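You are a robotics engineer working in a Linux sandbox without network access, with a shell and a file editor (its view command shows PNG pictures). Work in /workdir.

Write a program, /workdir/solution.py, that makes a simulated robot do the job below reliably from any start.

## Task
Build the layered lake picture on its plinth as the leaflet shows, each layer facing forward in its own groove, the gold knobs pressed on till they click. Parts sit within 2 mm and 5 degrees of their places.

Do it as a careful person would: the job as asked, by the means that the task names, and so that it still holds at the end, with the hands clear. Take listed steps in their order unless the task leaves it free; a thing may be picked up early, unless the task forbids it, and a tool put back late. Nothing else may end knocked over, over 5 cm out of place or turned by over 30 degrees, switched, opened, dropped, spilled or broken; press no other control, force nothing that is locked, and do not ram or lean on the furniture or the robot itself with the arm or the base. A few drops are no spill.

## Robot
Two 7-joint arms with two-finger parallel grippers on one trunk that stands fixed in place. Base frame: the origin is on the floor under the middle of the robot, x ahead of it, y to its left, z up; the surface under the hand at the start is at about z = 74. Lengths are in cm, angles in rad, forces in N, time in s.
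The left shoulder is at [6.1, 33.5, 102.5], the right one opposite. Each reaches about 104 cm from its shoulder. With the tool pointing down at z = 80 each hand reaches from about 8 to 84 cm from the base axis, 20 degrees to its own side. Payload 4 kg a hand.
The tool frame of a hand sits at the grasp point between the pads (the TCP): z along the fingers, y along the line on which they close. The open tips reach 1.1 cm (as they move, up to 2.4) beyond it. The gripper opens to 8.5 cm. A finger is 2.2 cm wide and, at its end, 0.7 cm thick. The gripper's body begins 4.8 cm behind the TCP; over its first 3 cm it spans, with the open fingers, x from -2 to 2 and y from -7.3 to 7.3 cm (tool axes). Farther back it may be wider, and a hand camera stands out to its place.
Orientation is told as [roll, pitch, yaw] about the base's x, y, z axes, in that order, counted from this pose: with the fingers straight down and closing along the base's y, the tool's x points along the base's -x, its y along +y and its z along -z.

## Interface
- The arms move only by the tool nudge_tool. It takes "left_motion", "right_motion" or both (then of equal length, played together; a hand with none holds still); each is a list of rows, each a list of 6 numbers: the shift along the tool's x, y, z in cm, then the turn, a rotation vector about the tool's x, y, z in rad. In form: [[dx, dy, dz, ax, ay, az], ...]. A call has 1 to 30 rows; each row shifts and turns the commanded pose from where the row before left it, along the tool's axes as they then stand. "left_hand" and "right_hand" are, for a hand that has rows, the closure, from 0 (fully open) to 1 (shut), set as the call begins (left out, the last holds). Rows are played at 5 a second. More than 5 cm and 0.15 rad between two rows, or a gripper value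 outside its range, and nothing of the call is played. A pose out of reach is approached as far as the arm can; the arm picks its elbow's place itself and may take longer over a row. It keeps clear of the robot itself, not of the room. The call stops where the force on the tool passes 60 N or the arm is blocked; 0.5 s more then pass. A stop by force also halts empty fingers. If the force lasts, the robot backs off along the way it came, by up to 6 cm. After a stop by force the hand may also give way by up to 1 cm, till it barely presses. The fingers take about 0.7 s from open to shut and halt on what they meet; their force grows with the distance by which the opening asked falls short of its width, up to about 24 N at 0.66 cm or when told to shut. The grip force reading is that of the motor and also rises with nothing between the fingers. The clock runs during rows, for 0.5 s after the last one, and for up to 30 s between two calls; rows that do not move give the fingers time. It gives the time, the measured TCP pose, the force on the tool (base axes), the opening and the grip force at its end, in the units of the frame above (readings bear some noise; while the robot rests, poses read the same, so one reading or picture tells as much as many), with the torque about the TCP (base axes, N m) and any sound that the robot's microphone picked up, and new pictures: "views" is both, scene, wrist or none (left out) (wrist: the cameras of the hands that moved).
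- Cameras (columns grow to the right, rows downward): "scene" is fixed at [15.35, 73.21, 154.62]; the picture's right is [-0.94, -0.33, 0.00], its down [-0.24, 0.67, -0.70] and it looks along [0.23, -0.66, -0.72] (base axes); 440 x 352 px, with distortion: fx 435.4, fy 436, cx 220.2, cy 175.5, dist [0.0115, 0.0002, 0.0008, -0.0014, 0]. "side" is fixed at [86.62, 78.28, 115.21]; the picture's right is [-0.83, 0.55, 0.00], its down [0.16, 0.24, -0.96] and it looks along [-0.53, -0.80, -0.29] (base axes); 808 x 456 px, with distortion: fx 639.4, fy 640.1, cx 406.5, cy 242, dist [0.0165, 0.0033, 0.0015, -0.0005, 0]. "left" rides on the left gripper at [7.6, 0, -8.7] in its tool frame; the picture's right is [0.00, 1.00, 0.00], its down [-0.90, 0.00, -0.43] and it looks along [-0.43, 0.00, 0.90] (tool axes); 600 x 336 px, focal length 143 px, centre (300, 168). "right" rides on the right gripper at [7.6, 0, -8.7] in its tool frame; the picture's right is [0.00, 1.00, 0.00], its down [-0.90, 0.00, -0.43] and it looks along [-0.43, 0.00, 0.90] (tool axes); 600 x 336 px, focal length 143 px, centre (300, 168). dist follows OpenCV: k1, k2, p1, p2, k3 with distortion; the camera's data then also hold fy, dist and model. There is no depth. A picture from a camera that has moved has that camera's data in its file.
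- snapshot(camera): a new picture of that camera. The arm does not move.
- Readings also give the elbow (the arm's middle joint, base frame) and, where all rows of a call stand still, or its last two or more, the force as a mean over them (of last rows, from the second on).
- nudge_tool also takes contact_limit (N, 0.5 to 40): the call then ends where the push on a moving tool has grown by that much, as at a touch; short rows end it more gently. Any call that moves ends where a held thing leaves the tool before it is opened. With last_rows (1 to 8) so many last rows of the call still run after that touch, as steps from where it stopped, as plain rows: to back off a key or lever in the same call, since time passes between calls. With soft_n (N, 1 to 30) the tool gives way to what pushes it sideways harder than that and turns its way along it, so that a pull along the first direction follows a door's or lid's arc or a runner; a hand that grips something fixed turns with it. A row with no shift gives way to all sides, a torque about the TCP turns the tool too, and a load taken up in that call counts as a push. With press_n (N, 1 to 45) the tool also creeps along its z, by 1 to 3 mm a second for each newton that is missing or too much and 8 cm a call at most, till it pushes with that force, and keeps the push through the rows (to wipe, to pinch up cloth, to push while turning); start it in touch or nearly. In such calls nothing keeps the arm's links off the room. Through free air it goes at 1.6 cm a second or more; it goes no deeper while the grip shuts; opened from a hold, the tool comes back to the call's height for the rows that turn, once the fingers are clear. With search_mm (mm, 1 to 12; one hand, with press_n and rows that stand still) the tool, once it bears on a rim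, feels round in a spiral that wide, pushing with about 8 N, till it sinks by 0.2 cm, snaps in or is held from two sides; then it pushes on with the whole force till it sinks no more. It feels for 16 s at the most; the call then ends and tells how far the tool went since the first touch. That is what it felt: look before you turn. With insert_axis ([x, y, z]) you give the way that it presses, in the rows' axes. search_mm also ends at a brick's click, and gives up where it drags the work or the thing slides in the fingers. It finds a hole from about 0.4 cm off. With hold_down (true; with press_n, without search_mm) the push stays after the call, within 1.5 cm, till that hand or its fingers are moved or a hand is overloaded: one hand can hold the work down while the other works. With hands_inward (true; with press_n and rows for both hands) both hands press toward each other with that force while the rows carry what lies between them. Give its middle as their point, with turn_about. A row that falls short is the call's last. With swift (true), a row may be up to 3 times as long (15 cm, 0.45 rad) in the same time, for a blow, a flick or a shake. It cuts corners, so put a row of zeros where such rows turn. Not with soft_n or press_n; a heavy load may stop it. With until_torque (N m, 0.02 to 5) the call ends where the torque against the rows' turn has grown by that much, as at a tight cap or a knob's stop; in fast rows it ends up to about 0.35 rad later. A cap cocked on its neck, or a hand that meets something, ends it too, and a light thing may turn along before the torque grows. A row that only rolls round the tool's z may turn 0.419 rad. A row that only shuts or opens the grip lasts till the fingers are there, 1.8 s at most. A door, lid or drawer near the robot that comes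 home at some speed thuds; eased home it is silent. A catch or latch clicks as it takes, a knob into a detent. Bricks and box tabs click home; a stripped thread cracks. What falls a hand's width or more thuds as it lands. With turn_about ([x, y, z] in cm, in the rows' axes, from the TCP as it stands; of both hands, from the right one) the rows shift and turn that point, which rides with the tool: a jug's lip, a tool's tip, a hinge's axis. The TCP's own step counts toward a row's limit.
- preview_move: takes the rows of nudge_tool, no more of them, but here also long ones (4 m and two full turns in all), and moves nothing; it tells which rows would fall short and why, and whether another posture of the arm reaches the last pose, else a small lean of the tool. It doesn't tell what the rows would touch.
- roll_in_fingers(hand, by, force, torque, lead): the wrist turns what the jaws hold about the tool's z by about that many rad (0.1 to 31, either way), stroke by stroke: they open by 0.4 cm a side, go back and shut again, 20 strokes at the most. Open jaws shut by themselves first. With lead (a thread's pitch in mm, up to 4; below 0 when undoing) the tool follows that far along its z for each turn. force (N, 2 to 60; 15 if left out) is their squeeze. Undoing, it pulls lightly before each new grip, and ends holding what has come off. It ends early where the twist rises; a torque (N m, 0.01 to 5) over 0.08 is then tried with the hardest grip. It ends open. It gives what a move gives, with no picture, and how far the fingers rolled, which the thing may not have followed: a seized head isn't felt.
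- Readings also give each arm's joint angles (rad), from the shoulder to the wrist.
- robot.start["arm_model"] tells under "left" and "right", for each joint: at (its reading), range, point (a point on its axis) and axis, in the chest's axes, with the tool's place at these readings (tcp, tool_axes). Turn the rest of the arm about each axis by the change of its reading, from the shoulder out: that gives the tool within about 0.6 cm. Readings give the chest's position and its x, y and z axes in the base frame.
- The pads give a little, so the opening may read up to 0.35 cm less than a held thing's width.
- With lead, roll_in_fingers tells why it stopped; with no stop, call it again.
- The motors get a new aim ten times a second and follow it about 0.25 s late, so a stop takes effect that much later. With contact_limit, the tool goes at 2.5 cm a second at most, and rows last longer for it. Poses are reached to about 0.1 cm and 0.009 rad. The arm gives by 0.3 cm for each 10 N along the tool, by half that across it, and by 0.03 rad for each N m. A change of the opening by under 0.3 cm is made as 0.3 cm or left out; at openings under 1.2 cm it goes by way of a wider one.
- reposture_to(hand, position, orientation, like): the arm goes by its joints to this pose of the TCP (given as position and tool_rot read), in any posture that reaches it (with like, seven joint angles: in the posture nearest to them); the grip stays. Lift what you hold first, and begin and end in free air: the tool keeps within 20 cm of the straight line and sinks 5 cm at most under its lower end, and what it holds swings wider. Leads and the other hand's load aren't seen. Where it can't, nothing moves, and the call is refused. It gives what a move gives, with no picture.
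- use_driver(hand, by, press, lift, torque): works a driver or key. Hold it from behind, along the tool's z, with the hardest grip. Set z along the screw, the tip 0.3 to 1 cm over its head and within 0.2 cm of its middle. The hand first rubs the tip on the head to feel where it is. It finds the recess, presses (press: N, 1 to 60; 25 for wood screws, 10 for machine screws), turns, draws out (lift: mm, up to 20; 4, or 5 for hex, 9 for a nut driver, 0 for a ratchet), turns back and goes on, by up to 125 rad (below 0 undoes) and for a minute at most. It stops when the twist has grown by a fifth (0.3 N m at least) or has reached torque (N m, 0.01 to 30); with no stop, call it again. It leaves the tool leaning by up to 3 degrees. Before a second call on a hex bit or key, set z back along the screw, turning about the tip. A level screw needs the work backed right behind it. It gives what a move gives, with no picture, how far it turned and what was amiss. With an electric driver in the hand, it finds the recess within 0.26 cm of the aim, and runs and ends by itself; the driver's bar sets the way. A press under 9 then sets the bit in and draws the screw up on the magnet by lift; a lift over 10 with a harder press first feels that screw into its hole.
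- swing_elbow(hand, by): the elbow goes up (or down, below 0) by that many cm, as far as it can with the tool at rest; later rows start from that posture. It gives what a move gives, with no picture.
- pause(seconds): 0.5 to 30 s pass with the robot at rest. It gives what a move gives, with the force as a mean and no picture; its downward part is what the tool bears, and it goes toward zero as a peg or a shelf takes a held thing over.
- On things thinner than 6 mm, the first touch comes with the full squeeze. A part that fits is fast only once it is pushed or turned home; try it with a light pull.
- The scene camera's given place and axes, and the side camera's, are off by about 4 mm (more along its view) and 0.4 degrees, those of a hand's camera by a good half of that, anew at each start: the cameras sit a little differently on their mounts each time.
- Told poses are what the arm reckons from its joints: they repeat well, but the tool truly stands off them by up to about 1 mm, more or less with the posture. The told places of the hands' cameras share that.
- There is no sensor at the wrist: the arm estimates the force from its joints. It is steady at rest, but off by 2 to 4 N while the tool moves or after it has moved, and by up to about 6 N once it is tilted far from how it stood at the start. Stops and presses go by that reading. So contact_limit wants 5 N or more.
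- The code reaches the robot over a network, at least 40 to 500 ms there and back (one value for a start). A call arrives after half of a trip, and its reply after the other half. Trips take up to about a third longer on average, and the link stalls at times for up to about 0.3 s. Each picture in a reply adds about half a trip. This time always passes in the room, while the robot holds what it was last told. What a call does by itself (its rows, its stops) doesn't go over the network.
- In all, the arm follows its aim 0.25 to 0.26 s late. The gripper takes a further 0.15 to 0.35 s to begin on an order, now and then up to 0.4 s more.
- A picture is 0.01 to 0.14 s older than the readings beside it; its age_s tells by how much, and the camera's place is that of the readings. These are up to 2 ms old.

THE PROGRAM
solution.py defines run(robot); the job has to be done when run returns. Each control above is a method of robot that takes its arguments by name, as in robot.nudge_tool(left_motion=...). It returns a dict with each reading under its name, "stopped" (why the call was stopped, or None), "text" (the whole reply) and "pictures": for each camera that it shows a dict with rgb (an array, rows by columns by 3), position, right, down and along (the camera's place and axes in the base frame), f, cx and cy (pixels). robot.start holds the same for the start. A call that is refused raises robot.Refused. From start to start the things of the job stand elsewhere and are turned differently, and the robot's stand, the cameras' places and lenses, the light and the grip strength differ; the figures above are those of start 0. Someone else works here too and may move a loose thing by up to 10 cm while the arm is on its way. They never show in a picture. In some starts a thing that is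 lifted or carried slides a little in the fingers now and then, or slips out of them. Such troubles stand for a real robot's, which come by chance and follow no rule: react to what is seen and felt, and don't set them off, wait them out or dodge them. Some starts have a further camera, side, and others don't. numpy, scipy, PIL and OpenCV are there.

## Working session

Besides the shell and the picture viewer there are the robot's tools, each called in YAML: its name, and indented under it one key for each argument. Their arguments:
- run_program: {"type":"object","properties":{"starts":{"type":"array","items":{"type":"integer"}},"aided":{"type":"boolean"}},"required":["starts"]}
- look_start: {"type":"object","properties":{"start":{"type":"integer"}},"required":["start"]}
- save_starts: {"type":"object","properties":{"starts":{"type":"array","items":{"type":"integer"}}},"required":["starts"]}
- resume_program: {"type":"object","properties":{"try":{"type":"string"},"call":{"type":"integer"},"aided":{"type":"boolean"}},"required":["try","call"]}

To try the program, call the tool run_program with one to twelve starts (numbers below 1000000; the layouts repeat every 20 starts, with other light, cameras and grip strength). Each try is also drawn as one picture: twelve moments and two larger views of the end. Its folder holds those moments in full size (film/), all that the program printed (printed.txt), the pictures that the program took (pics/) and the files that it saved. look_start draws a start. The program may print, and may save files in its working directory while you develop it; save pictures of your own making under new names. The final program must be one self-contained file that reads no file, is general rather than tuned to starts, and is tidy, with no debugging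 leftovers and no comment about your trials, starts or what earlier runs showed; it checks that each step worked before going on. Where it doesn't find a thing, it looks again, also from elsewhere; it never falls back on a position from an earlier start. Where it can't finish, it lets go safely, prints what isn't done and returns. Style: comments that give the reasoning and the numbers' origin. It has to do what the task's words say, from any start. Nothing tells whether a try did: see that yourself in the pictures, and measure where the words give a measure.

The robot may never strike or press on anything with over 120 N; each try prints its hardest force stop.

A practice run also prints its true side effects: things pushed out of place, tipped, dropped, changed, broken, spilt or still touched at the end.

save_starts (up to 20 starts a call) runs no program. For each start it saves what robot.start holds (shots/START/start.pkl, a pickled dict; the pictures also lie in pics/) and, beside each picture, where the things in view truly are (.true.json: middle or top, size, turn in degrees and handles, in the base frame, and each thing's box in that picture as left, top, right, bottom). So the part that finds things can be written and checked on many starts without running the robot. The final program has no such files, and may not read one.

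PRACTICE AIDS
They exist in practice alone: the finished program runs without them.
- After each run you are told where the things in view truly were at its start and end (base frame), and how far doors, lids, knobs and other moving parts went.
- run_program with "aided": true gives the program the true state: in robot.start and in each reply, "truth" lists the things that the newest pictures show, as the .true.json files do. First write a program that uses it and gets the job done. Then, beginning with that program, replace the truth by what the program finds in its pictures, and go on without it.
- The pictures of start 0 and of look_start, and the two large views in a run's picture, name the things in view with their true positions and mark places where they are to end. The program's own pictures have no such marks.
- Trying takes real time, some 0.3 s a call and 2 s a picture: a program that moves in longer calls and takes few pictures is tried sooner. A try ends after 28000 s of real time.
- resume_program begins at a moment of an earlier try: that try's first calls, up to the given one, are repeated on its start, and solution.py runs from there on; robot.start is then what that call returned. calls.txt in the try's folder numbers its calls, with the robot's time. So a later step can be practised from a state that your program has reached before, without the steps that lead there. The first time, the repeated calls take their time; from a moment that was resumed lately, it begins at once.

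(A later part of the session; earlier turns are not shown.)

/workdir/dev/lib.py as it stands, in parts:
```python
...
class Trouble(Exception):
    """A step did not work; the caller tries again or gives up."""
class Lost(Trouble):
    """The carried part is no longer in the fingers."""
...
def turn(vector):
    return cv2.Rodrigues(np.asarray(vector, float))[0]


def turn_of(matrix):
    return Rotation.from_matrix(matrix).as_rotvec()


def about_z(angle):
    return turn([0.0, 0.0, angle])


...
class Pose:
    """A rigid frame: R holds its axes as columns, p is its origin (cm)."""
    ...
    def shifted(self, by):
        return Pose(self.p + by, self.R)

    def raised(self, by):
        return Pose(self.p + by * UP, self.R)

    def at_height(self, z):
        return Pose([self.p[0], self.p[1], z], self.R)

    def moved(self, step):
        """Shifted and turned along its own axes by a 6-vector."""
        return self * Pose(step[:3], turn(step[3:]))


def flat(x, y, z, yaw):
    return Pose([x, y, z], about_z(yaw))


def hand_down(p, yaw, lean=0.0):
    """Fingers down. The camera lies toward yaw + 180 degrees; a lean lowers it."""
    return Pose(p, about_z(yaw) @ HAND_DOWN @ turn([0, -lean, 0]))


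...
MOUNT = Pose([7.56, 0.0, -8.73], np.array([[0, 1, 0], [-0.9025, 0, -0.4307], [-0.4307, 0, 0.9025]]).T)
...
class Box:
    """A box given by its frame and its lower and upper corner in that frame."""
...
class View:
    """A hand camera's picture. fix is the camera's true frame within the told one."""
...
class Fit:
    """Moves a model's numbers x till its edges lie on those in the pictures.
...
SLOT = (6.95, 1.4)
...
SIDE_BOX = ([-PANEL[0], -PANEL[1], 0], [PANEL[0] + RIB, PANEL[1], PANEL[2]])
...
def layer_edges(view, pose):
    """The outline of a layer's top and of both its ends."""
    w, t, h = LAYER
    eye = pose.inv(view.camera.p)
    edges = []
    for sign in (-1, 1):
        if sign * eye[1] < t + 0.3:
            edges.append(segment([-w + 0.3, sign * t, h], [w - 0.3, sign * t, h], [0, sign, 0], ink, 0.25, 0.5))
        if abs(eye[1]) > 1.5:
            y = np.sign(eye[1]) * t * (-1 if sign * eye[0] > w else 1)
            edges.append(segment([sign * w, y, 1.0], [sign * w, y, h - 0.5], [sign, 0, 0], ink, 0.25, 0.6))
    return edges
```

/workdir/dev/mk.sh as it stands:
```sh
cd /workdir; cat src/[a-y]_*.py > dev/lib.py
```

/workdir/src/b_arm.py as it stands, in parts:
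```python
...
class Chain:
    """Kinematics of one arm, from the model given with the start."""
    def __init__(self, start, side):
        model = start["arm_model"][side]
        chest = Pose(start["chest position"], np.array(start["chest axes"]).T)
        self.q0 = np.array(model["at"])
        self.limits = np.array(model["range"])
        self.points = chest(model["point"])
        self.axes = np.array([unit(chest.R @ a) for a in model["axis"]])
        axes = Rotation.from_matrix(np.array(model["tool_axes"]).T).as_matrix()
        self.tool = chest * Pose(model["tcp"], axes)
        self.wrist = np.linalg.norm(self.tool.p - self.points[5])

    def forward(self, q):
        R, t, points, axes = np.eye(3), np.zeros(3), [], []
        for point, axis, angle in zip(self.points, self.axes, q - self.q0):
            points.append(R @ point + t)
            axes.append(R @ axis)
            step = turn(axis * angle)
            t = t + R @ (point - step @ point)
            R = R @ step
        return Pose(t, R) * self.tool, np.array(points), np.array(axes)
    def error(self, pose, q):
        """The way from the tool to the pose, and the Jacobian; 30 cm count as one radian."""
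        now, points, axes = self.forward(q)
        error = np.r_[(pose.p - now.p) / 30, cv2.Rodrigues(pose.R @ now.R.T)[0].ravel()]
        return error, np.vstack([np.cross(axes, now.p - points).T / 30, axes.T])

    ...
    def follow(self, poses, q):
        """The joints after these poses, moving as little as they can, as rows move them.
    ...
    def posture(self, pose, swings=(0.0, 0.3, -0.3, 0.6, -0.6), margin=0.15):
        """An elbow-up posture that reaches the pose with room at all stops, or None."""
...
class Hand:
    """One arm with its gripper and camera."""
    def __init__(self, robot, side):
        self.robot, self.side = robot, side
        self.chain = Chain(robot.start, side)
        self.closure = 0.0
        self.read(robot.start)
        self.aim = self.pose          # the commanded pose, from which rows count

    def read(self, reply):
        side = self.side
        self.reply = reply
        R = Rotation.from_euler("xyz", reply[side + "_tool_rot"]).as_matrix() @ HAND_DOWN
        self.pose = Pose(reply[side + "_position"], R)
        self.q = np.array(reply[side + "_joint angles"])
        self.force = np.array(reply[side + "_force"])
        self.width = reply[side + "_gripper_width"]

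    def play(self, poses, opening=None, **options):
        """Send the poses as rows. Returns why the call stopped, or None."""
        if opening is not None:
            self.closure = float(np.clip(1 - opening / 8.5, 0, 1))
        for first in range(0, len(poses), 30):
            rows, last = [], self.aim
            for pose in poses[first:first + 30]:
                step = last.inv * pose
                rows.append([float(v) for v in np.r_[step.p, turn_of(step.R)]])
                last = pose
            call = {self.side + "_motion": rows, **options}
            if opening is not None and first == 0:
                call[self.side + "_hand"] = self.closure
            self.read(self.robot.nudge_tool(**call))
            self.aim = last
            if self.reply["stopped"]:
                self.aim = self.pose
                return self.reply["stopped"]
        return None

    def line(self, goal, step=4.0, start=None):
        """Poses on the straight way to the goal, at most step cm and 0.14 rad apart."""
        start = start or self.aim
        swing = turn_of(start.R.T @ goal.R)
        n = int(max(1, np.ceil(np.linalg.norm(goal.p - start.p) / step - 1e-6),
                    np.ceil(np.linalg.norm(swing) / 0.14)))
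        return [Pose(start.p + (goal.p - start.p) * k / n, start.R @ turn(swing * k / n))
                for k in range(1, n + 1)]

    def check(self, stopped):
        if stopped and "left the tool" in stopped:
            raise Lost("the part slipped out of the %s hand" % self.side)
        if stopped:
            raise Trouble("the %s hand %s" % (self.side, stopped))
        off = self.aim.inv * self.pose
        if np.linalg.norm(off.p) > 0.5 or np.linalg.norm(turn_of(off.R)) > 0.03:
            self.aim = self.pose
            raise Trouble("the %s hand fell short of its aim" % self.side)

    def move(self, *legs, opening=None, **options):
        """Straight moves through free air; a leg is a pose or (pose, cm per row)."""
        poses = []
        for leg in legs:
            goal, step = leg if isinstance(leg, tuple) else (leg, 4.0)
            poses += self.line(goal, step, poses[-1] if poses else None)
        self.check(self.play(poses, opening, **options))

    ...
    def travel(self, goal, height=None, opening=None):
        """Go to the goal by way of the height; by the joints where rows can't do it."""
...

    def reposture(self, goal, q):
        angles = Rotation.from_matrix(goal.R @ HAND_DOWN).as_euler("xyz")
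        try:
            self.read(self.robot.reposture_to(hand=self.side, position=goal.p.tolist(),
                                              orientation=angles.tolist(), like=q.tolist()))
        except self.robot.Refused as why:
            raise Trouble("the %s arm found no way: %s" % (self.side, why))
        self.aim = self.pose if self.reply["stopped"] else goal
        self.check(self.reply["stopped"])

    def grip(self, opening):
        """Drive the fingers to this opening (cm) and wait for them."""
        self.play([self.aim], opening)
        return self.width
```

View /workdir/v/a.png

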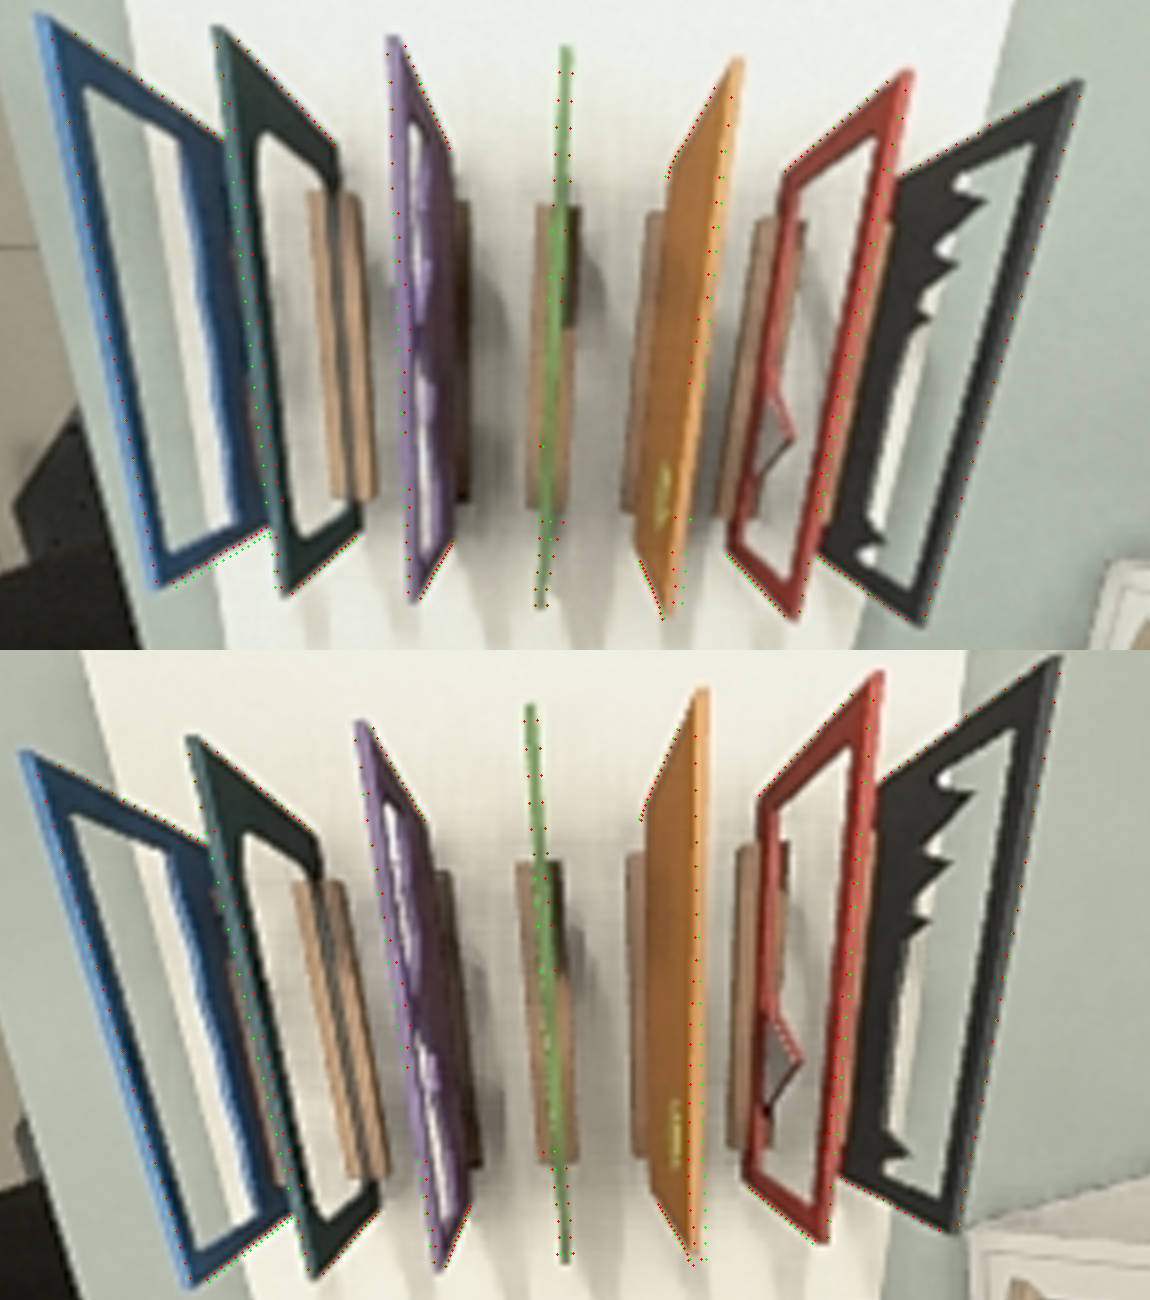

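```bash
cd /workdir; python3 - <<'E'
s=open('src/b_arm.py').read()
s=s.replace('''        self.closure = 0.0
        self.read''','''        self.closure = 0.0
        self.fix = Pose()             # the camera's true frame within the told one
        self.bias = np.zeros(3)       # the tool's place by the camera's reading, less that by its own
        self.read''')
s=s.replace('''Pose(reply[side + "_position"], R)''','''Pose(reply[side + "_position"] + self.bias, R)''')
s=s.replace('''            self.read(self.robot.reposture_to(hand=self.side, position=goal.p.tolist(),''','''            self.read(self.robot.reposture_to(hand=self.side, position=(goal.p - self.bias).tolist(),''')
s+='''
    def look(self):
        """A picture. Its camera pose is the finest reading there is, so it also trims the others."""
        view = View(self.robot.snapshot(camera=self.side)["pictures"][self.side], self.fix, self.width)
        trim = 0.3 * (view.tool.p - self.pose.p)
        self.bias = self.bias + trim
        self.aim, self.pose = self.aim.shifted(trim), self.pose.shifted(trim)
        return view
'''
open('src/b_arm.py','w').write(s)
s=open('src/d_models.py').read()
s=s.replace("if sign * eye[1] < t + 0.3:","if sign * eye[1] < t:")
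open('src/d_models.py','w').write(s)
E
cat > dev/rec.py <<'E'


# ---- development only: keep every picture with the truth beside it
import pickle, sys, os, traceback
np.set_printoptions(suppress=True, precision=2, linewidth=200)
LOG = []
TRUTH = {}
NOTES = open('notes.txt', 'w')
def note(*a):
    print(*a, file=NOTES, flush=True)
class Spy:
    def __init__(self, robot):
        self.r = robot; self.start = robot.start; self.Refused = robot.Refused; self.n = 0; self.t = 0
        self.keep(robot.start)
    def keep(self, reply):
        self.truth = reply.get('truth') or getattr(self, 'truth', None)
        self.t = reply.get('time_s', self.t)
    def __getattr__(self, name):
        def call(**k):
            reply = getattr(self.r, name)(**k); self.n += 1; self.keep(reply); self.last = reply
            if name != 'snapshot' and name != 'preview_move':
                s = 'left' if 'left_motion' in k or k.get('hand') == 'left' else 'right'
                opts = {a: b for a, b in k.items() if not a.endswith('_motion') and a not in ('position', 'like', 'orientation')}
                if name != 'nudge_tool' or reply['stopped'] or set(opts) - {s + '_hand'}:
                    extra = [l for l in reply['text'].split('\n') if not l.startswith(('left_', 'right_', 'chest', 'time_s'))]
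                    note('   #%d t%.0f' % (self.n, self.t), name[:5], s[0], opts, np.array(reply[s + '_position']), 'F', np.array(reply[s + '_force']), 'w', reply[s + '_gripper_width'], ' | '.join(extra)[:330])
            return reply
        return call
_look = Hand.look
def look(self, *a, **k):
    aim = self.aim
    v = _look(self, *a, **k); r = self.robot.last
    f = sys._getframe(1); tag = f.f_code.co_name + '<' + f.f_back.f_code.co_name
    LOG.append(dict(tag=tag, n=self.robot.n, side=self.side, pic=r['pictures'][self.side], ap=aim.p, aR=aim.R, w=self.width, q=self.q,
                    fp=self.fix.p, fR=self.fix.R, truth=r.get('truth'), t=self.robot.t))
    v.index = len(LOG) - 1
    return v
Hand.look = look
def save():
    pickle.dump(LOG, open('log.pkl', 'wb'))
E
cat > dev/e4.py <<'E'

def cam_at(x,y,z,yaw):
    P=hand_down([0,0,0],yaw); P.p=np.array([x,y,z])-P.R@MOUNT.p; return P
def heading(h,p):
    d=np.array(p)-h.chain.points[0]; return np.arctan2(d[1],d[0])
def calibrate(h,P):
    V=[]
    for yaw in (60,140,220,300):
        h.travel(cam_at(P.p[0],P.p[1],101,heading(h,P.p)-np.radians(yaw)),104 if not V else None); V.append(h.look())
    F=Fit(V,lambda x:[(v.told.moved(x[:6]),P.moved(np.r_[x[6:9],0,0,x[9]])) for v in V],plinth_edges,np.zeros(10),[.3,.3,.3,.005,.005,.005,1,1,.05,.1])
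    h.fix=Pose().moved(F.x[:6]); note('cal',h.side,MOUNT.R@F.x[:3],np.degrees(F.x[3:6]),F.x[6:9],F.count,F.sought)
    return P.moved(np.r_[F.x[6:9],0,0,F.x[9]])
def refit(v,P,boxes=()):
    F=Fit([v],lambda x:[(v.camera,P.moved(np.r_[x[:3],0,0,x[3]]))],plinth_edges,np.zeros(4),[.5,.5,.05,.05],boxes=boxes)
    note('  plinth',v.index,F.x[:3],'%.2f'%np.degrees(F.x[3]),F.error[:2],F.count,F.sought)
    return P.moved(np.r_[F.x[:3],0,0,F.x[3]])
def best(h,options):
    def room(o):
        q=[h.chain.posture(p,(0.0,)) for p in o]
        return -1 if any(a is None for a in q) else min(3.05-abs(a[6]) for a in q)
    return int(np.argmax([room(o) for o in options]))
def side(r,t,P,sign,boxes,off):
    S=flat(*t['centre'][:2],76.4,np.radians(t['yaw']))*Pose([-.26,0,0])
    target=lambda P:P*flat(sign*SLOT[0],SLOT[1],0,np.pi*(sign>0))
    grips=[hand_down([0.26,0,9.9],a) for a in (np.pi/2,-np.pi/2)]
    G=grips[best(r,[(S*g,target(P)*g) for g in grips])]
    r.travel((S*G).raised(5),102,3.4); v=r.look()
    F=Fit([v],lambda x:[(v.camera,S.moved(x))],side_edges,np.zeros(6),[.3,.3,.05,.003,.003,.03],(4,2,1.5))
    note('side seen',v.index,F.x[:3],np.degrees(F.x[3:]),F.count,F.sought); S=S.moved(F.x)
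    r.move((S*G,1.5)); note(' width',r.grip(0)); 
    def inhand(v,H):
        F=Fit([v],lambda x:[(v.camera,v.tool*H.moved(x))],side_edges,np.zeros(6),[.1,.15,.1,.02,.01,.005],(3,1.5))
        note('  held',v.index,F.x[:3],np.degrees(F.x[3:]),F.count,F.sought); return H.moved(F.x)
    v=r.look(); H=inhand(v,v.tool.inv*S)
    r.move((r.aim.raised(2.5),0.8),r.aim.raised(13.5))
    r.travel((target(P)*H.inv).raised(2.4),100)
    v=r.look(); H=inhand(v,H); P=refit(v,P,boxes+[Box(v.tool*H,*SIDE_BOX)])
    goal=(target(P)*Pose(off)*H.inv); goal=Pose(goal.p,goal.R)
    r.move(goal.raised(1.7)); v=r.look(); d=target(P).inv*v.tool*H; note('  at hover',d.p,np.degrees(turn_of(d.R)))
    st=r.play(r.line(goal.raised(-0.3),0.3),contact_limit=6); v=r.look(); d=target(P).inv*v.tool*H; note('  after descent',v.index,d.p,np.degrees(turn_of(d.R)))
    if d.p[2]>0.3:
        r.play([r.aim]*2,press_n=12,search_mm=3); r.aim=r.pose
        v=r.look(); d=target(P).inv*v.tool*H; note('  after search',v.index,d.p,np.degrees(turn_of(d.R)))
    r.play([r.aim]*5,press_n=15); r.aim=r.pose
    v=r.look(); d=target(P).inv*v.tool*H; note('  after press',v.index,d.p,np.degrees(turn_of(d.R))); H=inhand(v,H)
    r.grip(3.4); r.move(r.aim.raised(5)); v=r.look()
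    boxes.append(Box(target(P),*SIDE_BOX)); P=refit(v,P,boxes); S=target(P)
    F=Fit([v],lambda x:[(v.camera,S.moved(x))],side_edges,np.zeros(6),[.2,.2,.2,.03,.03,.03],(4,2,1.5))
    note('side stands',v.index,F.x[:3],np.degrees(F.x[3:]),F.count,F.sought)
    return P
def layer(l,t,P,k,boxes,off):
    S=flat(*t['centre'][:2],74.8,np.radians(t['yaw']))
    target=lambda P:P*Pose([0,SLOT[1]+2.4-0.8*k,0])
    grips=[hand_down([0,0,10.9],a) for a in (0,np.pi)]
    i=best(l,[(S*g,target(P)*g) for g in grips]); G=grips[i]
    l.travel(S*cam_at(1-2*i,-3.2,24.6,np.pi*i),100,2.1); v=l.look()
    F=Fit([v],lambda x:[(v.camera,S.moved(x))],layer_edges,np.zeros(6),[.3,.3,.05,.003,.002,.03],(4,2,1.5))
    note(t['name'],v.index,F.x[:3],np.degrees(F.x[3:]),F.error[:2],F.count,F.sought,'%.2f'%F.miss.std()); S=S.moved(F.x)
    l.move((S*G).raised(4),(S*G,1.5)); note(' width',l.grip(0))
    v=l.look(); H=v.tool.inv*S; note('  H',H.p,np.degrees(turn_of(G.R@H.R))); H=Pose([H.p[0],0,H.p[2]],G.R.T)
    l.move((l.aim.raised(2),0.8),l.aim.raised(15))
    l.travel((target(P)*H.inv).raised(13),100)
    v=l.look(); P=refit(v,P,boxes+[Box(v.tool*H,[-6.45,-.15,0],[6.45,.15,9.6])])
    goal=target(P)*Pose(off)*H.inv
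    l.move(goal.raised(10.3)); v=l.look(); d=target(P).inv*v.tool*H; note('  at hover',v.index,d.p,np.degrees(turn_of(d.R)))
    st=l.play(l.line(goal.raised(8),0.3),contact_limit=5); d=target(P).inv*l.pose*H; note('  after entry',d.p,np.degrees(turn_of(d.R)))
    if st:
        l.look(); l.play([l.aim]*2,press_n=8,search_mm=3); l.aim=l.pose
        v=l.look(); d=target(P).inv*v.tool*H; note('  after search',v.index,d.p,np.degrees(turn_of(d.R)))
    low=goal.p[2]+1.5
    st=l.play(l.line(l.aim.at_height(low),0.5),contact_limit=8); d=target(P).inv*l.pose*H; note('  after slide',d.p,l.force)
    l.grip(1.2); l.move(l.aim.raised(7)); l.look()
    boxes.append(Box(target(P),[-6.45,-.15,0],[6.45,.15,9.6]))
    return P
def run(robot):
    robot=Spy(robot); r=Hand(robot,'right'); l=Hand(robot,'left')
    try:
        r.travel(cam_at(41,0,122,-np.pi),112) if False else None
        l.travel(hand_down([38,48,106],-np.pi/2))
        r.travel(cam_at(40,-2,122,np.radians(-10))); r.look(); T=robot.truth
        get=lambda n:[t for t in T if t['name']==n]
        pl=get('picture plinth')[0]; P=flat(*pl['centre'][:2],76.4,np.radians(pl['yaw']))
        P=calibrate(r,P); boxes=[]
        for t,sign,off in zip(get('grooved frame side'),(-1,1),([0,0,0],[0.12,0.12,0])): P=side(r,t,P,sign,boxes,off)
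        r.travel(hand_down([35,-45,105],-np.pi/2),104)
        P=calibrate(l,P)
        for k,(n,off) in enumerate((('sky layer',[0,0,0]),('mountain layer',[0,0.12,0]),('pines layer',[0.15,0,0]))): P=layer(l,get(n)[0],P,k,boxes,off)
    except Exception:
        note(traceback.format_exc())
    finally:
        save()
E
sh dev/mk.sh; cat dev/lib.py dev/rec.py dev/e4.py > solution.py; python3 -c "import ast;ast.parse(open('solution.py').read())"
```

```text
(no output)
```

run_program:
  starts: [0,6,13]
  aided: true

```text
start 0: the program ran to its end; ended at 43 s after 30 calls; force stops 0; side effects: none; picture: runs/007_start0/film.png
truly, at the start (base frame, cm): picture plinth middle [31.8, 3.7, 75.2], turned 86.0 degrees; grooved frame side middle [46.5, -16.3, 81.5], turned -90.0 degrees; grooved frame side middle [46.5, -23.3, 81.5], turned -90.0 degrees; window mount middle [30.7, 27.7, 79.6], turned -92.0 degrees; reeds layer middle [38.2, 27.5, 79.6], turned -92.0 degrees; boat layer middle [45.8, 27.3, 79.6], turned -92.0 degrees; lake layer middle [26.9, 27.8, 79.6], turned -92.0 degrees; pines layer middle [49.6, 27.2, 79.6], turned -92.0 degrees; mountain layer middle [34.5, 27.6, 79.6], turned -92.0 degrees; sky layer middle [42.0, 27.4, 79.6], turned -92.0 degrees; open top plate middle [39.0, -31.3, 75.9], turned 0.0 degrees; pegged paper rose middle [27.6, -26.4, 76.1], turned -43.0 degrees; pegged paper rose middle [32.4, -9.2, 75.3], turned 166.0 degrees; gold knob middle [38.6, -25.0, 75.8], turned -116.0 degrees; gold knob middle [32.4, -25.3, 75.8], turned 178.0 degrees; picture layer board middle [38.2, 27.5, 75.0], turned -92.0 degrees
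truly, at the end (base frame, cm): picture plinth middle [31.7, 3.7, 75.2], turned 86.0 degrees; grooved frame side middle [29.8, -2.9, 81.5], turned 86.0 degrees; grooved frame side middle [46.5, -23.3, 81.5], turned -90.0 degrees; window mount middle [30.7, 27.7, 79.6], turned -92.0 degrees; reeds layer middle [38.2, 27.5, 79.6], turned -92.0 degrees; boat layer middle [45.8, 27.3, 79.6], turned -92.0 degrees; lake layer middle [26.9, 27.8, 79.6], turned -92.0 degrees; pines layer middle [49.6, 27.2, 79.6], turned -92.0 degrees; mountain layer middle [34.5, 27.6, 79.6], turned -92.0 degrees; sky layer middle [42.0, 27.4, 79.6], turned -92.0 degrees; open top plate middle [39.0, -31.3, 75.9], turned 0.0 degrees; pegged paper rose middle [27.6, -26.4, 76.1], turned -43.0 degrees; pegged paper rose middle [32.4, -9.2, 75.3], turned 166.0 degrees; gold knob middle [38.6, -25.0, 75.8], turned -116.0 degrees; gold knob middle [32.4, -25.3, 75.8], turned 178.0 degrees; picture frame board middle [39.0, -23.5, 75.2], turned -90.0 degrees

start 6: the program ran to its end; ended at 14 s after 7 calls; force stops 0; side effects: none; picture: runs/007_start6/film.png
truly, at the start (base frame, cm): picture plinth middle [55.6, 3.3, 75.2], turned 14.0 degrees; grooved frame side middle [60.3, -16.6, 81.5], turned -91.0 degrees; grooved frame side middle [60.1, -23.6, 81.5], turned -91.0 degrees; window mount middle [44.2, 26.6, 79.6], turned -93.0 degrees; reeds layer middle [51.8, 26.3, 79.6], turned -93.0 degrees; boat layer middle [59.4, 25.9, 79.6], turned -93.0 degrees; lake layer middle [40.4, 26.8, 79.6], turned -93.0 degrees; pines layer middle [63.2, 25.7, 79.6], turned -93.0 degrees; mountain layer middle [48.0, 26.4, 79.6], turned -93.0 degrees; sky layer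 middle [55.6, 26.1, 79.6], turned -93.0 degrees; open top plate middle [52.4, -31.4, 75.9], turned -1.0 degrees; pegged paper rose middle [49.5, -9.8, 74.8], turned 55.0 degrees; pegged paper rose middle [39.1, -25.8, 76.1], turned 37.0 degrees; gold knob middle [56.9, -9.7, 74.9], turned 174.0 degrees; gold knob middle [44.3, -9.8, 74.9], turned -2.0 degrees; picture frame board middle [52.6, -23.6, 75.2], turned -91.0 degrees
truly, at the end (base frame, cm): picture plinth middle [55.6, 3.3, 75.2], turned 14.0 degrees; grooved frame side middle [60.3, -16.6, 81.5], turned -91.0 degrees; grooved frame side middle [60.1, -23.6, 81.5], turned -91.0 degrees; window mount middle [44.2, 26.6, 79.6], turned -93.0 degrees; reeds layer middle [51.8, 26.3, 79.6], turned -93.0 degrees; boat layer middle [59.4, 25.9, 79.6], turned -93.0 degrees; lake layer middle [40.4, 26.8, 79.6], turned -93.0 degrees; pines layer middle [63.2, 25.7, 79.6], turned -93.0 degrees; mountain layer middle [48.0, 26.4, 79.6], turned -93.0 degrees; sky layer middle [55.6, 26.1, 79.6], turned -93.0 degrees; open top plate middle [52.4, -31.4, 75.9], turned -1.0 degrees; pegged paper rose middle [49.5, -9.8, 74.8], turned 55.0 degrees; pegged paper rose middle [39.1, -25.8, 76.1], turned 37.0 degrees; gold knob middle [56.9, -9.7, 74.9], turned 174.0 degrees; gold knob middle [44.3, -9.8, 74.9], turned -2.0 degrees; picture layer board middle [51.8, 26.3, 75.0], turned -93.0 degrees

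start 13: the program ran to its end; ended at 7 s after 6 calls; force stops 0; side effects: none; picture: runs/007_start13/film.png
truly, at the start (base frame, cm): picture plinth middle [43.8, 8.6, 75.2], turned -26.0 degrees; grooved frame side middle [46.9, -10.5, 81.5], turned -86.0 degrees; grooved frame side middle [47.3, -17.5, 81.5], turned -86.0 degrees; window mount middle [31.4, 33.5, 79.6], turned -90.0 degrees; reeds layer middle [39.0, 33.5, 79.6], turned -90.0 degrees; boat layer middle [46.6, 33.5, 79.6], turned -90.0 degrees; lake layer middle [27.6, 33.5, 79.6], turned -90.0 degrees; pines layer middle [50.4, 33.5, 79.6], turned -90.0 degrees; mountain layer middle [35.2, 33.5, 79.6], turned -90.0 degrees; sky layer middle [42.8, 33.5, 79.6], turned -90.0 degrees; open top plate middle [40.4, -26.0, 75.9], turned 4.0 degrees; pegged paper rose middle [24.6, -17.7, 74.8], turned -106.0 degrees; pegged paper rose middle [41.0, -19.3, 76.1], turned -12.0 degrees; gold knob middle [31.6, -16.5, 75.8], turned 115.0 degrees; gold knob middle [22.9, -6.1, 74.9], turned 84.0 degrees; picture layer board middle [39.0, 33.5, 75.0], turned -90.0 degrees
truly, at the end (base frame, cm): picture plinth middle [43.8, 8.6, 75.2], turned -26.0 degrees; grooved frame side middle [46.9, -10.5, 81.5], turned -86.0 degrees; grooved frame side middle [47.3, -17.5, 81.5], turned -86.0 degrees; window mount middle [31.4, 33.5, 79.6], turned -90.0 degrees; reeds layer middle [39.0, 33.5, 79.6], turned -90.0 degrees; boat layer middle [46.6, 33.5, 79.6], turned -90.0 degrees; lake layer middle [27.6, 33.5, 79.6], turned -90.0 degrees; pines layer middle [50.4, 33.5, 79.6], turned -90.0 degrees; mountain layer middle [35.2, 33.5, 79.6], turned -90.0 degrees; sky layer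 middle [42.8, 33.5, 79.6], turned -90.0 degrees; open top plate middle [40.4, -26.0, 75.9], turned 4.0 degrees; pegged paper rose middle [24.6, -17.7, 74.8], turned -106.0 degrees; pegged paper rose middle [41.0, -19.3, 76.1], turned -12.0 degrees; gold knob middle [31.6, -16.5, 75.8], turned 115.0 degrees; gold knob middle [22.9, -6.1, 74.9], turned 84.0 degrees; picture layer board middle [39.0, 33.5, 75.0], turned -90.0 degrees
```

```bash
cd /workdir; for s in 0 6 13; do echo == $s; cat runs/007_start$s/notes.txt | cut -c1-520; done
```

```text
== 0
   #1 t1 swing l {'hand': 'left', 'by': 30} [ 49.03  48.97 103.46] F [-0.1 -0.5  0.4] w 8.53 left hand out of reach, approached as far as the arm can: row 1
   #11 t16 swing r {'hand': 'right', 'by': 30} [24.43  1.81 92.24] F [ 0.2  1.5 -0.4] w 8.53 right hand out of reach, approached as far as the arm can: row 1
cal right [-0.21 -0.15  0.52] [0.05 0.01 0.02] [-0.02 -0.03  0.01] 606 608
   #14 t20 swing r {'hand': 'right', 'by': 30} [28.5  10.61 92.25] F [ 1.8 -0.3 -1.5] w 8.53 right hand out of reach, approached as far as the arm can: row 1
side seen 5 [ 0.01  0.1  -0.01] [-0.02  0.03  0.19] 75 77
 width 1.4
  held 6 [ 0.03 -0.02  0.01] [ 0.17  0.1  -0.01] 63 71
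  held 7 [-0.01 -0.08 -0.06] [-0.75  0.08  0.01] 69 71
  plinth 7 [-0.07  0.05  0.01] 0.25 [0.02 0.03] 75 76
  at hover [-0.01  0.02  1.68] [-0.11 -0.03 -0.27]
   #25 t38 nudge r {'contact_limit': 6} [29.87 -2.88 86.27] F [0.5 0.6 4.5] w 1.4 right joints allow a turn about the tool's z of: [6.109, -2.094]
  after descent 9 [ 0.03  0.04 -0.08] [-0.38  0.06 -0.28]
   #27 t40 nudge r {'press_n': 15} [29.85 -2.81 86.25] F [-0.6 -1.  16.2] w 1.4 right joints allow a turn about the tool's z of: [6.109, -2.094]
  after press 10 [ 0.06  0.1  -0.12] [-0.15  0.25  0.2 ]
  held 10 [-0.05 -0.06  0.03] [-0.08  0.33  0.02] 54 71
Traceback (most recent call last):
  File "solution.py", line 697, in run
    for t,sign,off in zip(get('grooved frame side'),(-1,1),([0,0,0],[0.12,0.12,0])): P=side(r,t,P,sign,boxes,off)
                                                                                       ~~~~^^^^^^^^^^^^^^^^^^^^^^
  File "solution.py", line 659, in side
    r.grip(3.4); r.move(r.aim.raised(5)); v=r.look()
                 ~~~~~~^^^^^^^^^^^^^^^^^
  File "solution.py", line 226, in move
    self.check(self.play(poses, opening, **options))
    ~~~~~~~~~~^^^^^^^^^^^^^^^^^^^^^^^^^^^^^^^^^^^^^^
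  File "solution.py", line 218, in check
    raise Trouble("the %s hand fell short of its aim" % self.side)
<run_path>.Trouble: the right hand fell short of its aim

== 6
   #1 t2 swing l {'hand': 'left', 'by': 30} [ 43.73  32.34 106.41] F [ 0.5  0.1 -0.5] w 8.52 left hand out of reach, approached as far as the arm can: row 1
Traceback (most recent call last):
  File "solution.py", line 271, in reposture
    self.read(self.robot.reposture_to(hand=self.side, position=(goal.p - self.bias).tolist(),
              ~~~~~~~~~~~~~~~~~~~~~~~^^^^^^^^^^^^^^^^^^^^^^^^^^^^^^^^^^^^^^^^^^^^^^^^^^^^^^^^
  File "solution.py", line 593, in call
    reply = getattr(self.r, name)(**k); self.n += 1; self.keep(reply); self.last = reply
Refused: it found no way there; nothing moved

During handling of the above exception, another exception occurred:

Traceback (most recent call last):
  File "solution.py", line 696, in run
    P=calibrate(r,P); boxes=[]
  File "solution.py", line 622, in calibrate
    h.travel(cam_at(P.p[0],P.p[1],101,heading(h,P.p)-np.radians(yaw)),104 if not V else None); V.append(h.look())
    ~~~~~~~~^^^^^^^^^^^^^^^^^^^^^^^^^^^^^^^^^^^^^^^^^^^^^^^^^^^^^^^^^^^^^^^^^^^^^^^^^^^^^^^^^
  File "solution.py", line 265, in travel
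    self.reposture(goal.at_height(height + 4), q)
    ~~~~~~~~~~~~~~^^^^^^^^^^^^^^^^^^^^^^^^^^^^^^^
  File "solution.py", line 274, in reposture
    raise Trouble("the %s arm found no way: %s" % (self.side, why))
<run_path>.Trouble: the right arm found no way: it found no way there; nothing moved

== 13
   #1 t2 swing l {'hand': 'left', 'by': 30} [ 43.99  44.72 108.49] F [-0.1 -0.5 -1.7] w 8.51 left hand out of reach, approached as far as the arm can: row 1
Traceback (most recent call last):
  File "solution.py", line 271, in reposture
    self.read(self.robot.reposture_to(hand=self.side, position=(goal.p - self.bias).tolist(),
              ~~~~~~~~~~~~~~~~~~~~~~~^^^^^^^^^^^^^^^^^^^^^^^^^^^^^^^^^^^^^^^^^^^^^^^^^^^^^^^^
  File "solution.py", line 593, in call
    reply = getattr(self.r, name)(**k); self.n += 1; self.keep(reply); self.last = reply
Refused: it found no way there; nothing moved

During handling of the above exception, another exception occurred:

Traceback (most recent call last):
  File "solution.py", line 696, in run
    P=calibrate(r,P); boxes=[]
  File "solution.py", line 622, in calibrate
    h.travel(cam_at(P.p[0],P.p[1],101,heading(h,P.p)-np.radians(yaw)),104 if not V else None); V.append(h.look())
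    ~~~~~~~~^^^^^^^^^^^^^^^^^^^^^^^^^^^^^^^^^^^^^^^^^^^^^^^^^^^^^^^^^^^^^^^^^^^^^^^^^^^^^^^^^
  File "solution.py", line 265, in travel
    self.reposture(goal.at_height(height + 4), q)
    ~~~~~~~~~~~~~~^^^^^^^^^^^^^^^^^^^^^^^^^^^^^^^
  File "solution.py", line 274, in reposture
    raise Trouble("the %s arm found no way: %s" % (self.side, why))
<run_path>.Trouble: the right arm found no way: it found no way there; nothing moved
```

```bash
cd /workdir; cat > dev/t15.py <<'E'
exec(open('dev/vis.py').read())
L=pickle.load(open('runs/007_start0/log.pkl','rb'))
for e in L: print(e['n'],e['t'],e['tag'],e['q'],e['ap'])
st=pickle.load(open('shots/0/start.pkl','rb')); c=Chain(st,'right'); print(c.points,c.wrist,c.limits)
print(np.linalg.norm(c.points[3]-c.points[1]),np.linalg.norm(c.points[5]-c.points[3]))
E
python3 dev/t15.py; cut -c1-250 runs/007_start0/calls.txt | head -32; cat runs/007_start6/calls.txt | cut -c1-300
```

```text
4 5.4 run<<module> [ 0.65  0.49  0.07  0.93 -0.04  1.72  2.37] [ 47.45  -3.31 113.27]
6 8.0 calibrate<run [ 0.84  0.54  0.03  1.54 -0.02  1.06  2.25] [39.33  3.03 92.27]
8 11.1 calibrate<run [ 1.1   0.35  0.35  1.88 -0.15  0.93  0.98] [32.44 -3.83 92.27]
10 13.9 calibrate<run [ 1.58  0.39  0.68  1.89 -0.29  0.96 -0.52] [24.49  1.76 92.27]
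13 18.2 calibrate<run [ 1.55  0.62  0.74  1.56 -0.44  1.14 -1.85] [28.62 10.56 92.27]
16 23.7 side<run [ 0.04  0.5  -0.52  1.73  0.29  0.99 -0.66] [ 46.5 -16.3  91.3]
19 26.6 side<run [ 0.07  0.58 -0.47  1.79  0.34  0.85 -0.7 ] [ 46.6  -16.32  86.29]
22 34.9 side<run [ 0.13  0.72 -1.21  1.93  0.79  1.06  1.39] [29.99 -2.9  88.73]
24 35.9 side<run [ 0.12  0.74 -1.2   1.94  0.79  1.05  1.39] [30.01 -2.98 88.11]
26 38.2 side<run [ 0.14  0.77 -1.18  1.96  0.85  1.02  1.34] [30.01 -2.98 86.11]
28 40.0 side<run [ 0.15  0.77 -1.18  1.95  0.84  1.03  1.36] [29.9  -2.86 86.28]
[[  5.99 -33.01  89.65]
 [  6.39 -33.37 102.49]
 [ 12.03 -28.   122.04]
 [ 16.73 -21.77 141.59]
 [ 30.38  -6.11 139.75]
 [ 37.55   1.63 138.81]
 [ 37.54   1.66 122.07]] 30.95004200320252 [[-3.05  3.05]
 [-2.2   2.2 ]
 [-3.05  3.05]
 [ 0.03  2.53]
 [-3.05  3.05]
 [-2.04  2.04]
 [-3.05  3.05]]
42.07476203141261 31.444567098308102
1 1.3 s swing_elbow
2 4.2 s nudge_tool
3 5.4 s nudge_tool
4 5.5 s snapshot
5 8.0 s nudge_tool
6 8.2 s snapshot
7 11.1 s nudge_tool
8 11.2 s snapshot
9 13.9 s nudge_tool
10 14.1 s snapshot
11 15.6 s swing_elbow
12 18.2 s nudge_tool
13 18.3 s snapshot
14 20.1 s swing_elbow
15 23.7 s nudge_tool
16 23.9 s snapshot
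17 25.4 s nudge_tool
18 26.6 s nudge_tool
19 26.7 s snapshot
20 28.9 s nudge_tool
21 34.9 s nudge_tool
22 35.0 s snapshot
23 35.9 s nudge_tool
24 36.1 s snapshot
25 38.2 s nudge_tool
26 38.3 s snapshot
27 40.0 s nudge_tool
28 40.2 s snapshot
29 41.9 s nudge_tool
30 42.9 s nudge_tool
1 2.4 s swing_elbow
2 9.2 s nudge_tool
3 10.5 s nudge_tool
4 12.3 s nudge_tool
5 12.5 s snapshot
6 13.5 s nudge_tool
```

```bash
cd /workdir; python3 - <<'E'
s=open('src/b_arm.py').read()
s=s.replace('''        self.wrist = np.linalg.norm(self.tool.p - self.points[5])
''','''        self.wrist = np.linalg.norm(self.tool.p - self.points[5])
        # Shoulder to wrist, with the elbow still bent by half a radian.
        self.span = 0.968 * np.linalg.norm(np.diff(self.points[1::2], axis=0), axis=1).sum()

    def ceiling(self, pose):
        """The greatest height at which the arm can hold the tool over this place."""
        wrist = pose.p - self.wrist * pose.R[:, 2] - self.points[1]
        rise = self.span ** 2 - wrist[0] ** 2 - wrist[1] ** 2
        return pose.p[2] - wrist[2] + np.sqrt(rise) if rise > 0 else -np.inf
''')
a=s.index('    def check(self');b=s.index('    def reposture(self')
s=s[:a]+'''    def arrive(self, stopped):
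        """Check a move through free air, and keep the aim in step with the readings."""
        if stopped and "left the tool" in stopped:
            raise Lost("the part slipped out of the %s hand" % self.side)
        if stopped:
            raise Trouble("the %s hand %s" % (self.side, stopped))
        off = self.aim.inv * self.pose
        off = np.r_[off.p, turn_of(off.R)]
        short = self.sure and (np.linalg.norm(off[:3]) > 0.5 or np.linalg.norm(off[3:]) > 0.03)
        self.aim = self.aim.moved(off * (0.4 if self.sure else 1.0))
        self.sure = not short
        if short:
            raise Trouble("the %s hand fell short of its aim" % self.side)

    def move(self, *legs, opening=None, **options):
        """Straight moves that end in free air; a leg is a pose or (pose, cm per row)."""
        poses = []
        for leg in legs:
            goal, step = leg if isinstance(leg, tuple) else (leg, 4.0)
            poses += self.line(goal, step, poses[-1] if poses else None)
        self.arrive(self.play(poses, opening, **options))

    def route(self, goal, height, start, q):
        """Rows up to the height, across and down, and the joints after them; None if there are none.

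        The tool turns about the vertical the short way, or the long way if a joint forbids that.
        Far out, the way sinks under the height as far as the arm's length demands.
        """
        def lowered(pose):
            return pose.at_height(min(pose.p[2], max(self.chain.ceiling(pose), min(start.p[2], goal.p[2]))))

        first, over = (pose.at_height(max(height, pose.p[2])) for pose in (start, goal))
        up = self.line(lowered(first), start=start) if lowered(first).p[2] > start.p[2] else []
        down = self.line(goal, start=lowered(over)) if lowered(over).p[2] > goal.p[2] else []
        whole = over.R @ first.R.T
        short = np.arctan2(whole[1, 0] - whole[0, 1], whole[0, 0] + whole[1, 1])
        tilt = turn_of((about_z(short) @ first.R).T @ over.R)
        way = max(np.linalg.norm(over.p - first.p), np.linalg.norm(lowered(over).p - lowered(first).p))
        for spin in (short, short - np.copysign(2 * np.pi, short)):
            n = int(max(1, np.ceil(way / 4.0), np.ceil((abs(spin) + np.linalg.norm(tilt)) / 0.145)))
            rows = list(up)
            for k in np.arange(1, n + 1) / n:
                pose = Pose(first.p + (over.p - first.p) * k, about_z(spin * k) @ first.R @ turn(tilt * k))
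                rows += self.line(lowered(pose), 4.9, rows[-1] if rows else start)
            rows += down or self.line(goal, start=rows[-1])[int(np.allclose(goal.p, rows[-1].p)):]
            end = self.chain.follow(rows, q)
            if end is not None:
                return rows, end
        return None

    def travel(self, goal, height=0.0, opening=None):
        """Go to the goal by way of the height; by the joints where rows can't do it."""
        if abs(self.q[2]) > 1.0:              # rows let the elbow drift sideways over time
            self.read(self.robot.swing_elbow(hand=self.side, by=30))
        way = self.route(goal, height, self.aim, self.q)
        if way:
            self.arrive(self.play(way[0], opening))
            return
        # Going by the joints, the tool may sink by some cm on the way.
        first, over = (pose.at_height(max(pose.p[2], min(height + 4, self.chain.ceiling(pose))))
                       for pose in (self.aim, goal))
        q = self.chain.posture(over)
        if q is None:
            raise Trouble("out of the %s hand's reach" % self.side)
        self.move(first, opening=opening)
        self.reposture(over, q)
        self.move(goal)

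'''+s[b:]
s=s.replace("self.check(self.reply","self.arrive(self.reply")
s=s.replace("np.ceil(np.linalg.norm(swing) / 0.14)))","np.ceil(np.linalg.norm(swing) / 0.147)))").replace("0.14 rad apart","0.147 rad apart")
s=s.replace('''            if self.reply["stopped"]:
                self.aim = self.pose
                return self.reply["stopped"]
''','''            if self.reply["stopped"] or "press_n" in options or "soft_n" in options:
                self.aim, self.sure = self.pose, False
            if self.reply["stopped"]:
                return self.reply["stopped"]
''')
s=s.replace('''from which rows count
''','''from which rows count
        self.sure = True              # False where a touch has left the aim only roughly known
''')
open('src/b_arm.py','w').write(s)
s=open('dev/rec.py').read()
s=s.replace("' | '.join(extra)[:330])","' | '.join(e for e in extra if 'joints allow' not in e)[:330], np.array(reply[s + '_joint angles']) if name != 'nudge_tool' else '')")
s=s.replace("            reply = getattr(self.r, name)(**k);","            if name == 'swing_elbow': note('   before swing', np.array(self.arm[k['hand'] + '_joint angles']))\n            reply = getattr(self.r, name)(**k);")
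s=s.replace("        self.t = reply.get","        if 'time_s' in reply and 'left_position' in reply: self.arm = reply\n        self.t = reply.get")
s=s.replace("note(traceback.format_exc())","note(traceback.format_exc()[-700:])")
open('dev/rec.py','w').write(s)
s=open('dev/e4.py').read()
s=s.replace("104 if not V else None","100 if not V else 0").replace("note(traceback.format_exc())","note(traceback.format_exc()[-700:])")
s=s.replace("r.travel((S*G).raised(5),102,3.4)","r.travel((S*G).raised(5),95,3.4)").replace("r.move((r.aim.raised(2.5),0.8),r.aim.raised(13.5))","r.move((r.aim.raised(2.5),0.8))")
open('dev/e4.py','w').write(s)
E
sh dev/mk.sh; cat > dev/t12.py <<'E'
exec(open('dev/vis.py').read())
class R: pass
r=R(); r.start=pickle.load(open('shots/6/start.pkl','rb'))
h=Hand(r,'right')
for g,z in ((hand_down([47,-3,113],-.17),0),(hand_down([62,0,92.3],-.5),100),(hand_down([60,-17,91],0),100),(hand_down([62,5,88.7],-1.3),100),(hand_down([35,-45,105],-1.57),104)):
    w=h.route(g,z,h.aim,h.q); print(len(w[0]),w[1],[round(p.p[2],1) for p in w[0]]); assert np.allclose(w[0][-1].p,g.p); h.q=w[1];h.aim=g
E
python3 dev/t12.py; cat dev/lib.py dev/rec.py dev/e4.py > solution.py
```

```text
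5 [ 0.43  0.52 -0.42  0.94  0.2   1.72  2.21] [np.float64(102.2), np.float64(104.9), np.float64(107.6), np.float64(110.3), np.float64(113.0)]
8 [ 0.43  0.96 -0.3   0.76  0.24  1.45  2.  ] [np.float64(110.8), np.float64(108.7), np.float64(106.5), np.float64(104.3), np.float64(102.2), np.float64(100.0), np.float64(96.2), np.float64(92.3)]
10 [ 0.07  0.75 -0.41  1.25  0.3   1.19  2.65] [np.float64(96.2), np.float64(100.0), np.float64(100.0), np.float64(100.0), np.float64(100.0), np.float64(100.0), np.float64(100.0), np.float64(97.0), np.float64(94.0), np.float64(91.0)]
15 [ 0.56  1.05 -0.14  0.64  0.12  1.45  1.2 ] [np.float64(94.0), np.float64(97.0), np.float64(100.0), np.float64(100.0), np.float64(100.0), np.float64(100.0), np.float64(100.0), np.float64(100.0), np.float64(100.0), np.float64(100.0), np.float64(97.3), np.float64(95.2), np.float64(93.0), np.float64(90.8), np.float64(88.7)]
18 [-0.28  0.02  0.12  1.82 -0.    1.29  1.97] [np.float64(90.8), np.float64(93.0), np.float64(97.3), np.float64(101.6), np.float64(104.1), np.float64(104.2), np.float64(104.3), np.float64(104.3), np.float64(104.4), np.float64(104.5), np.float64(104.5), np.float64(104.6), np.float64(104.7), np.float64(104.7), np.float64(104.8), np.float64(104.9), np.float64(104.9), np.float64(105.0)]
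```

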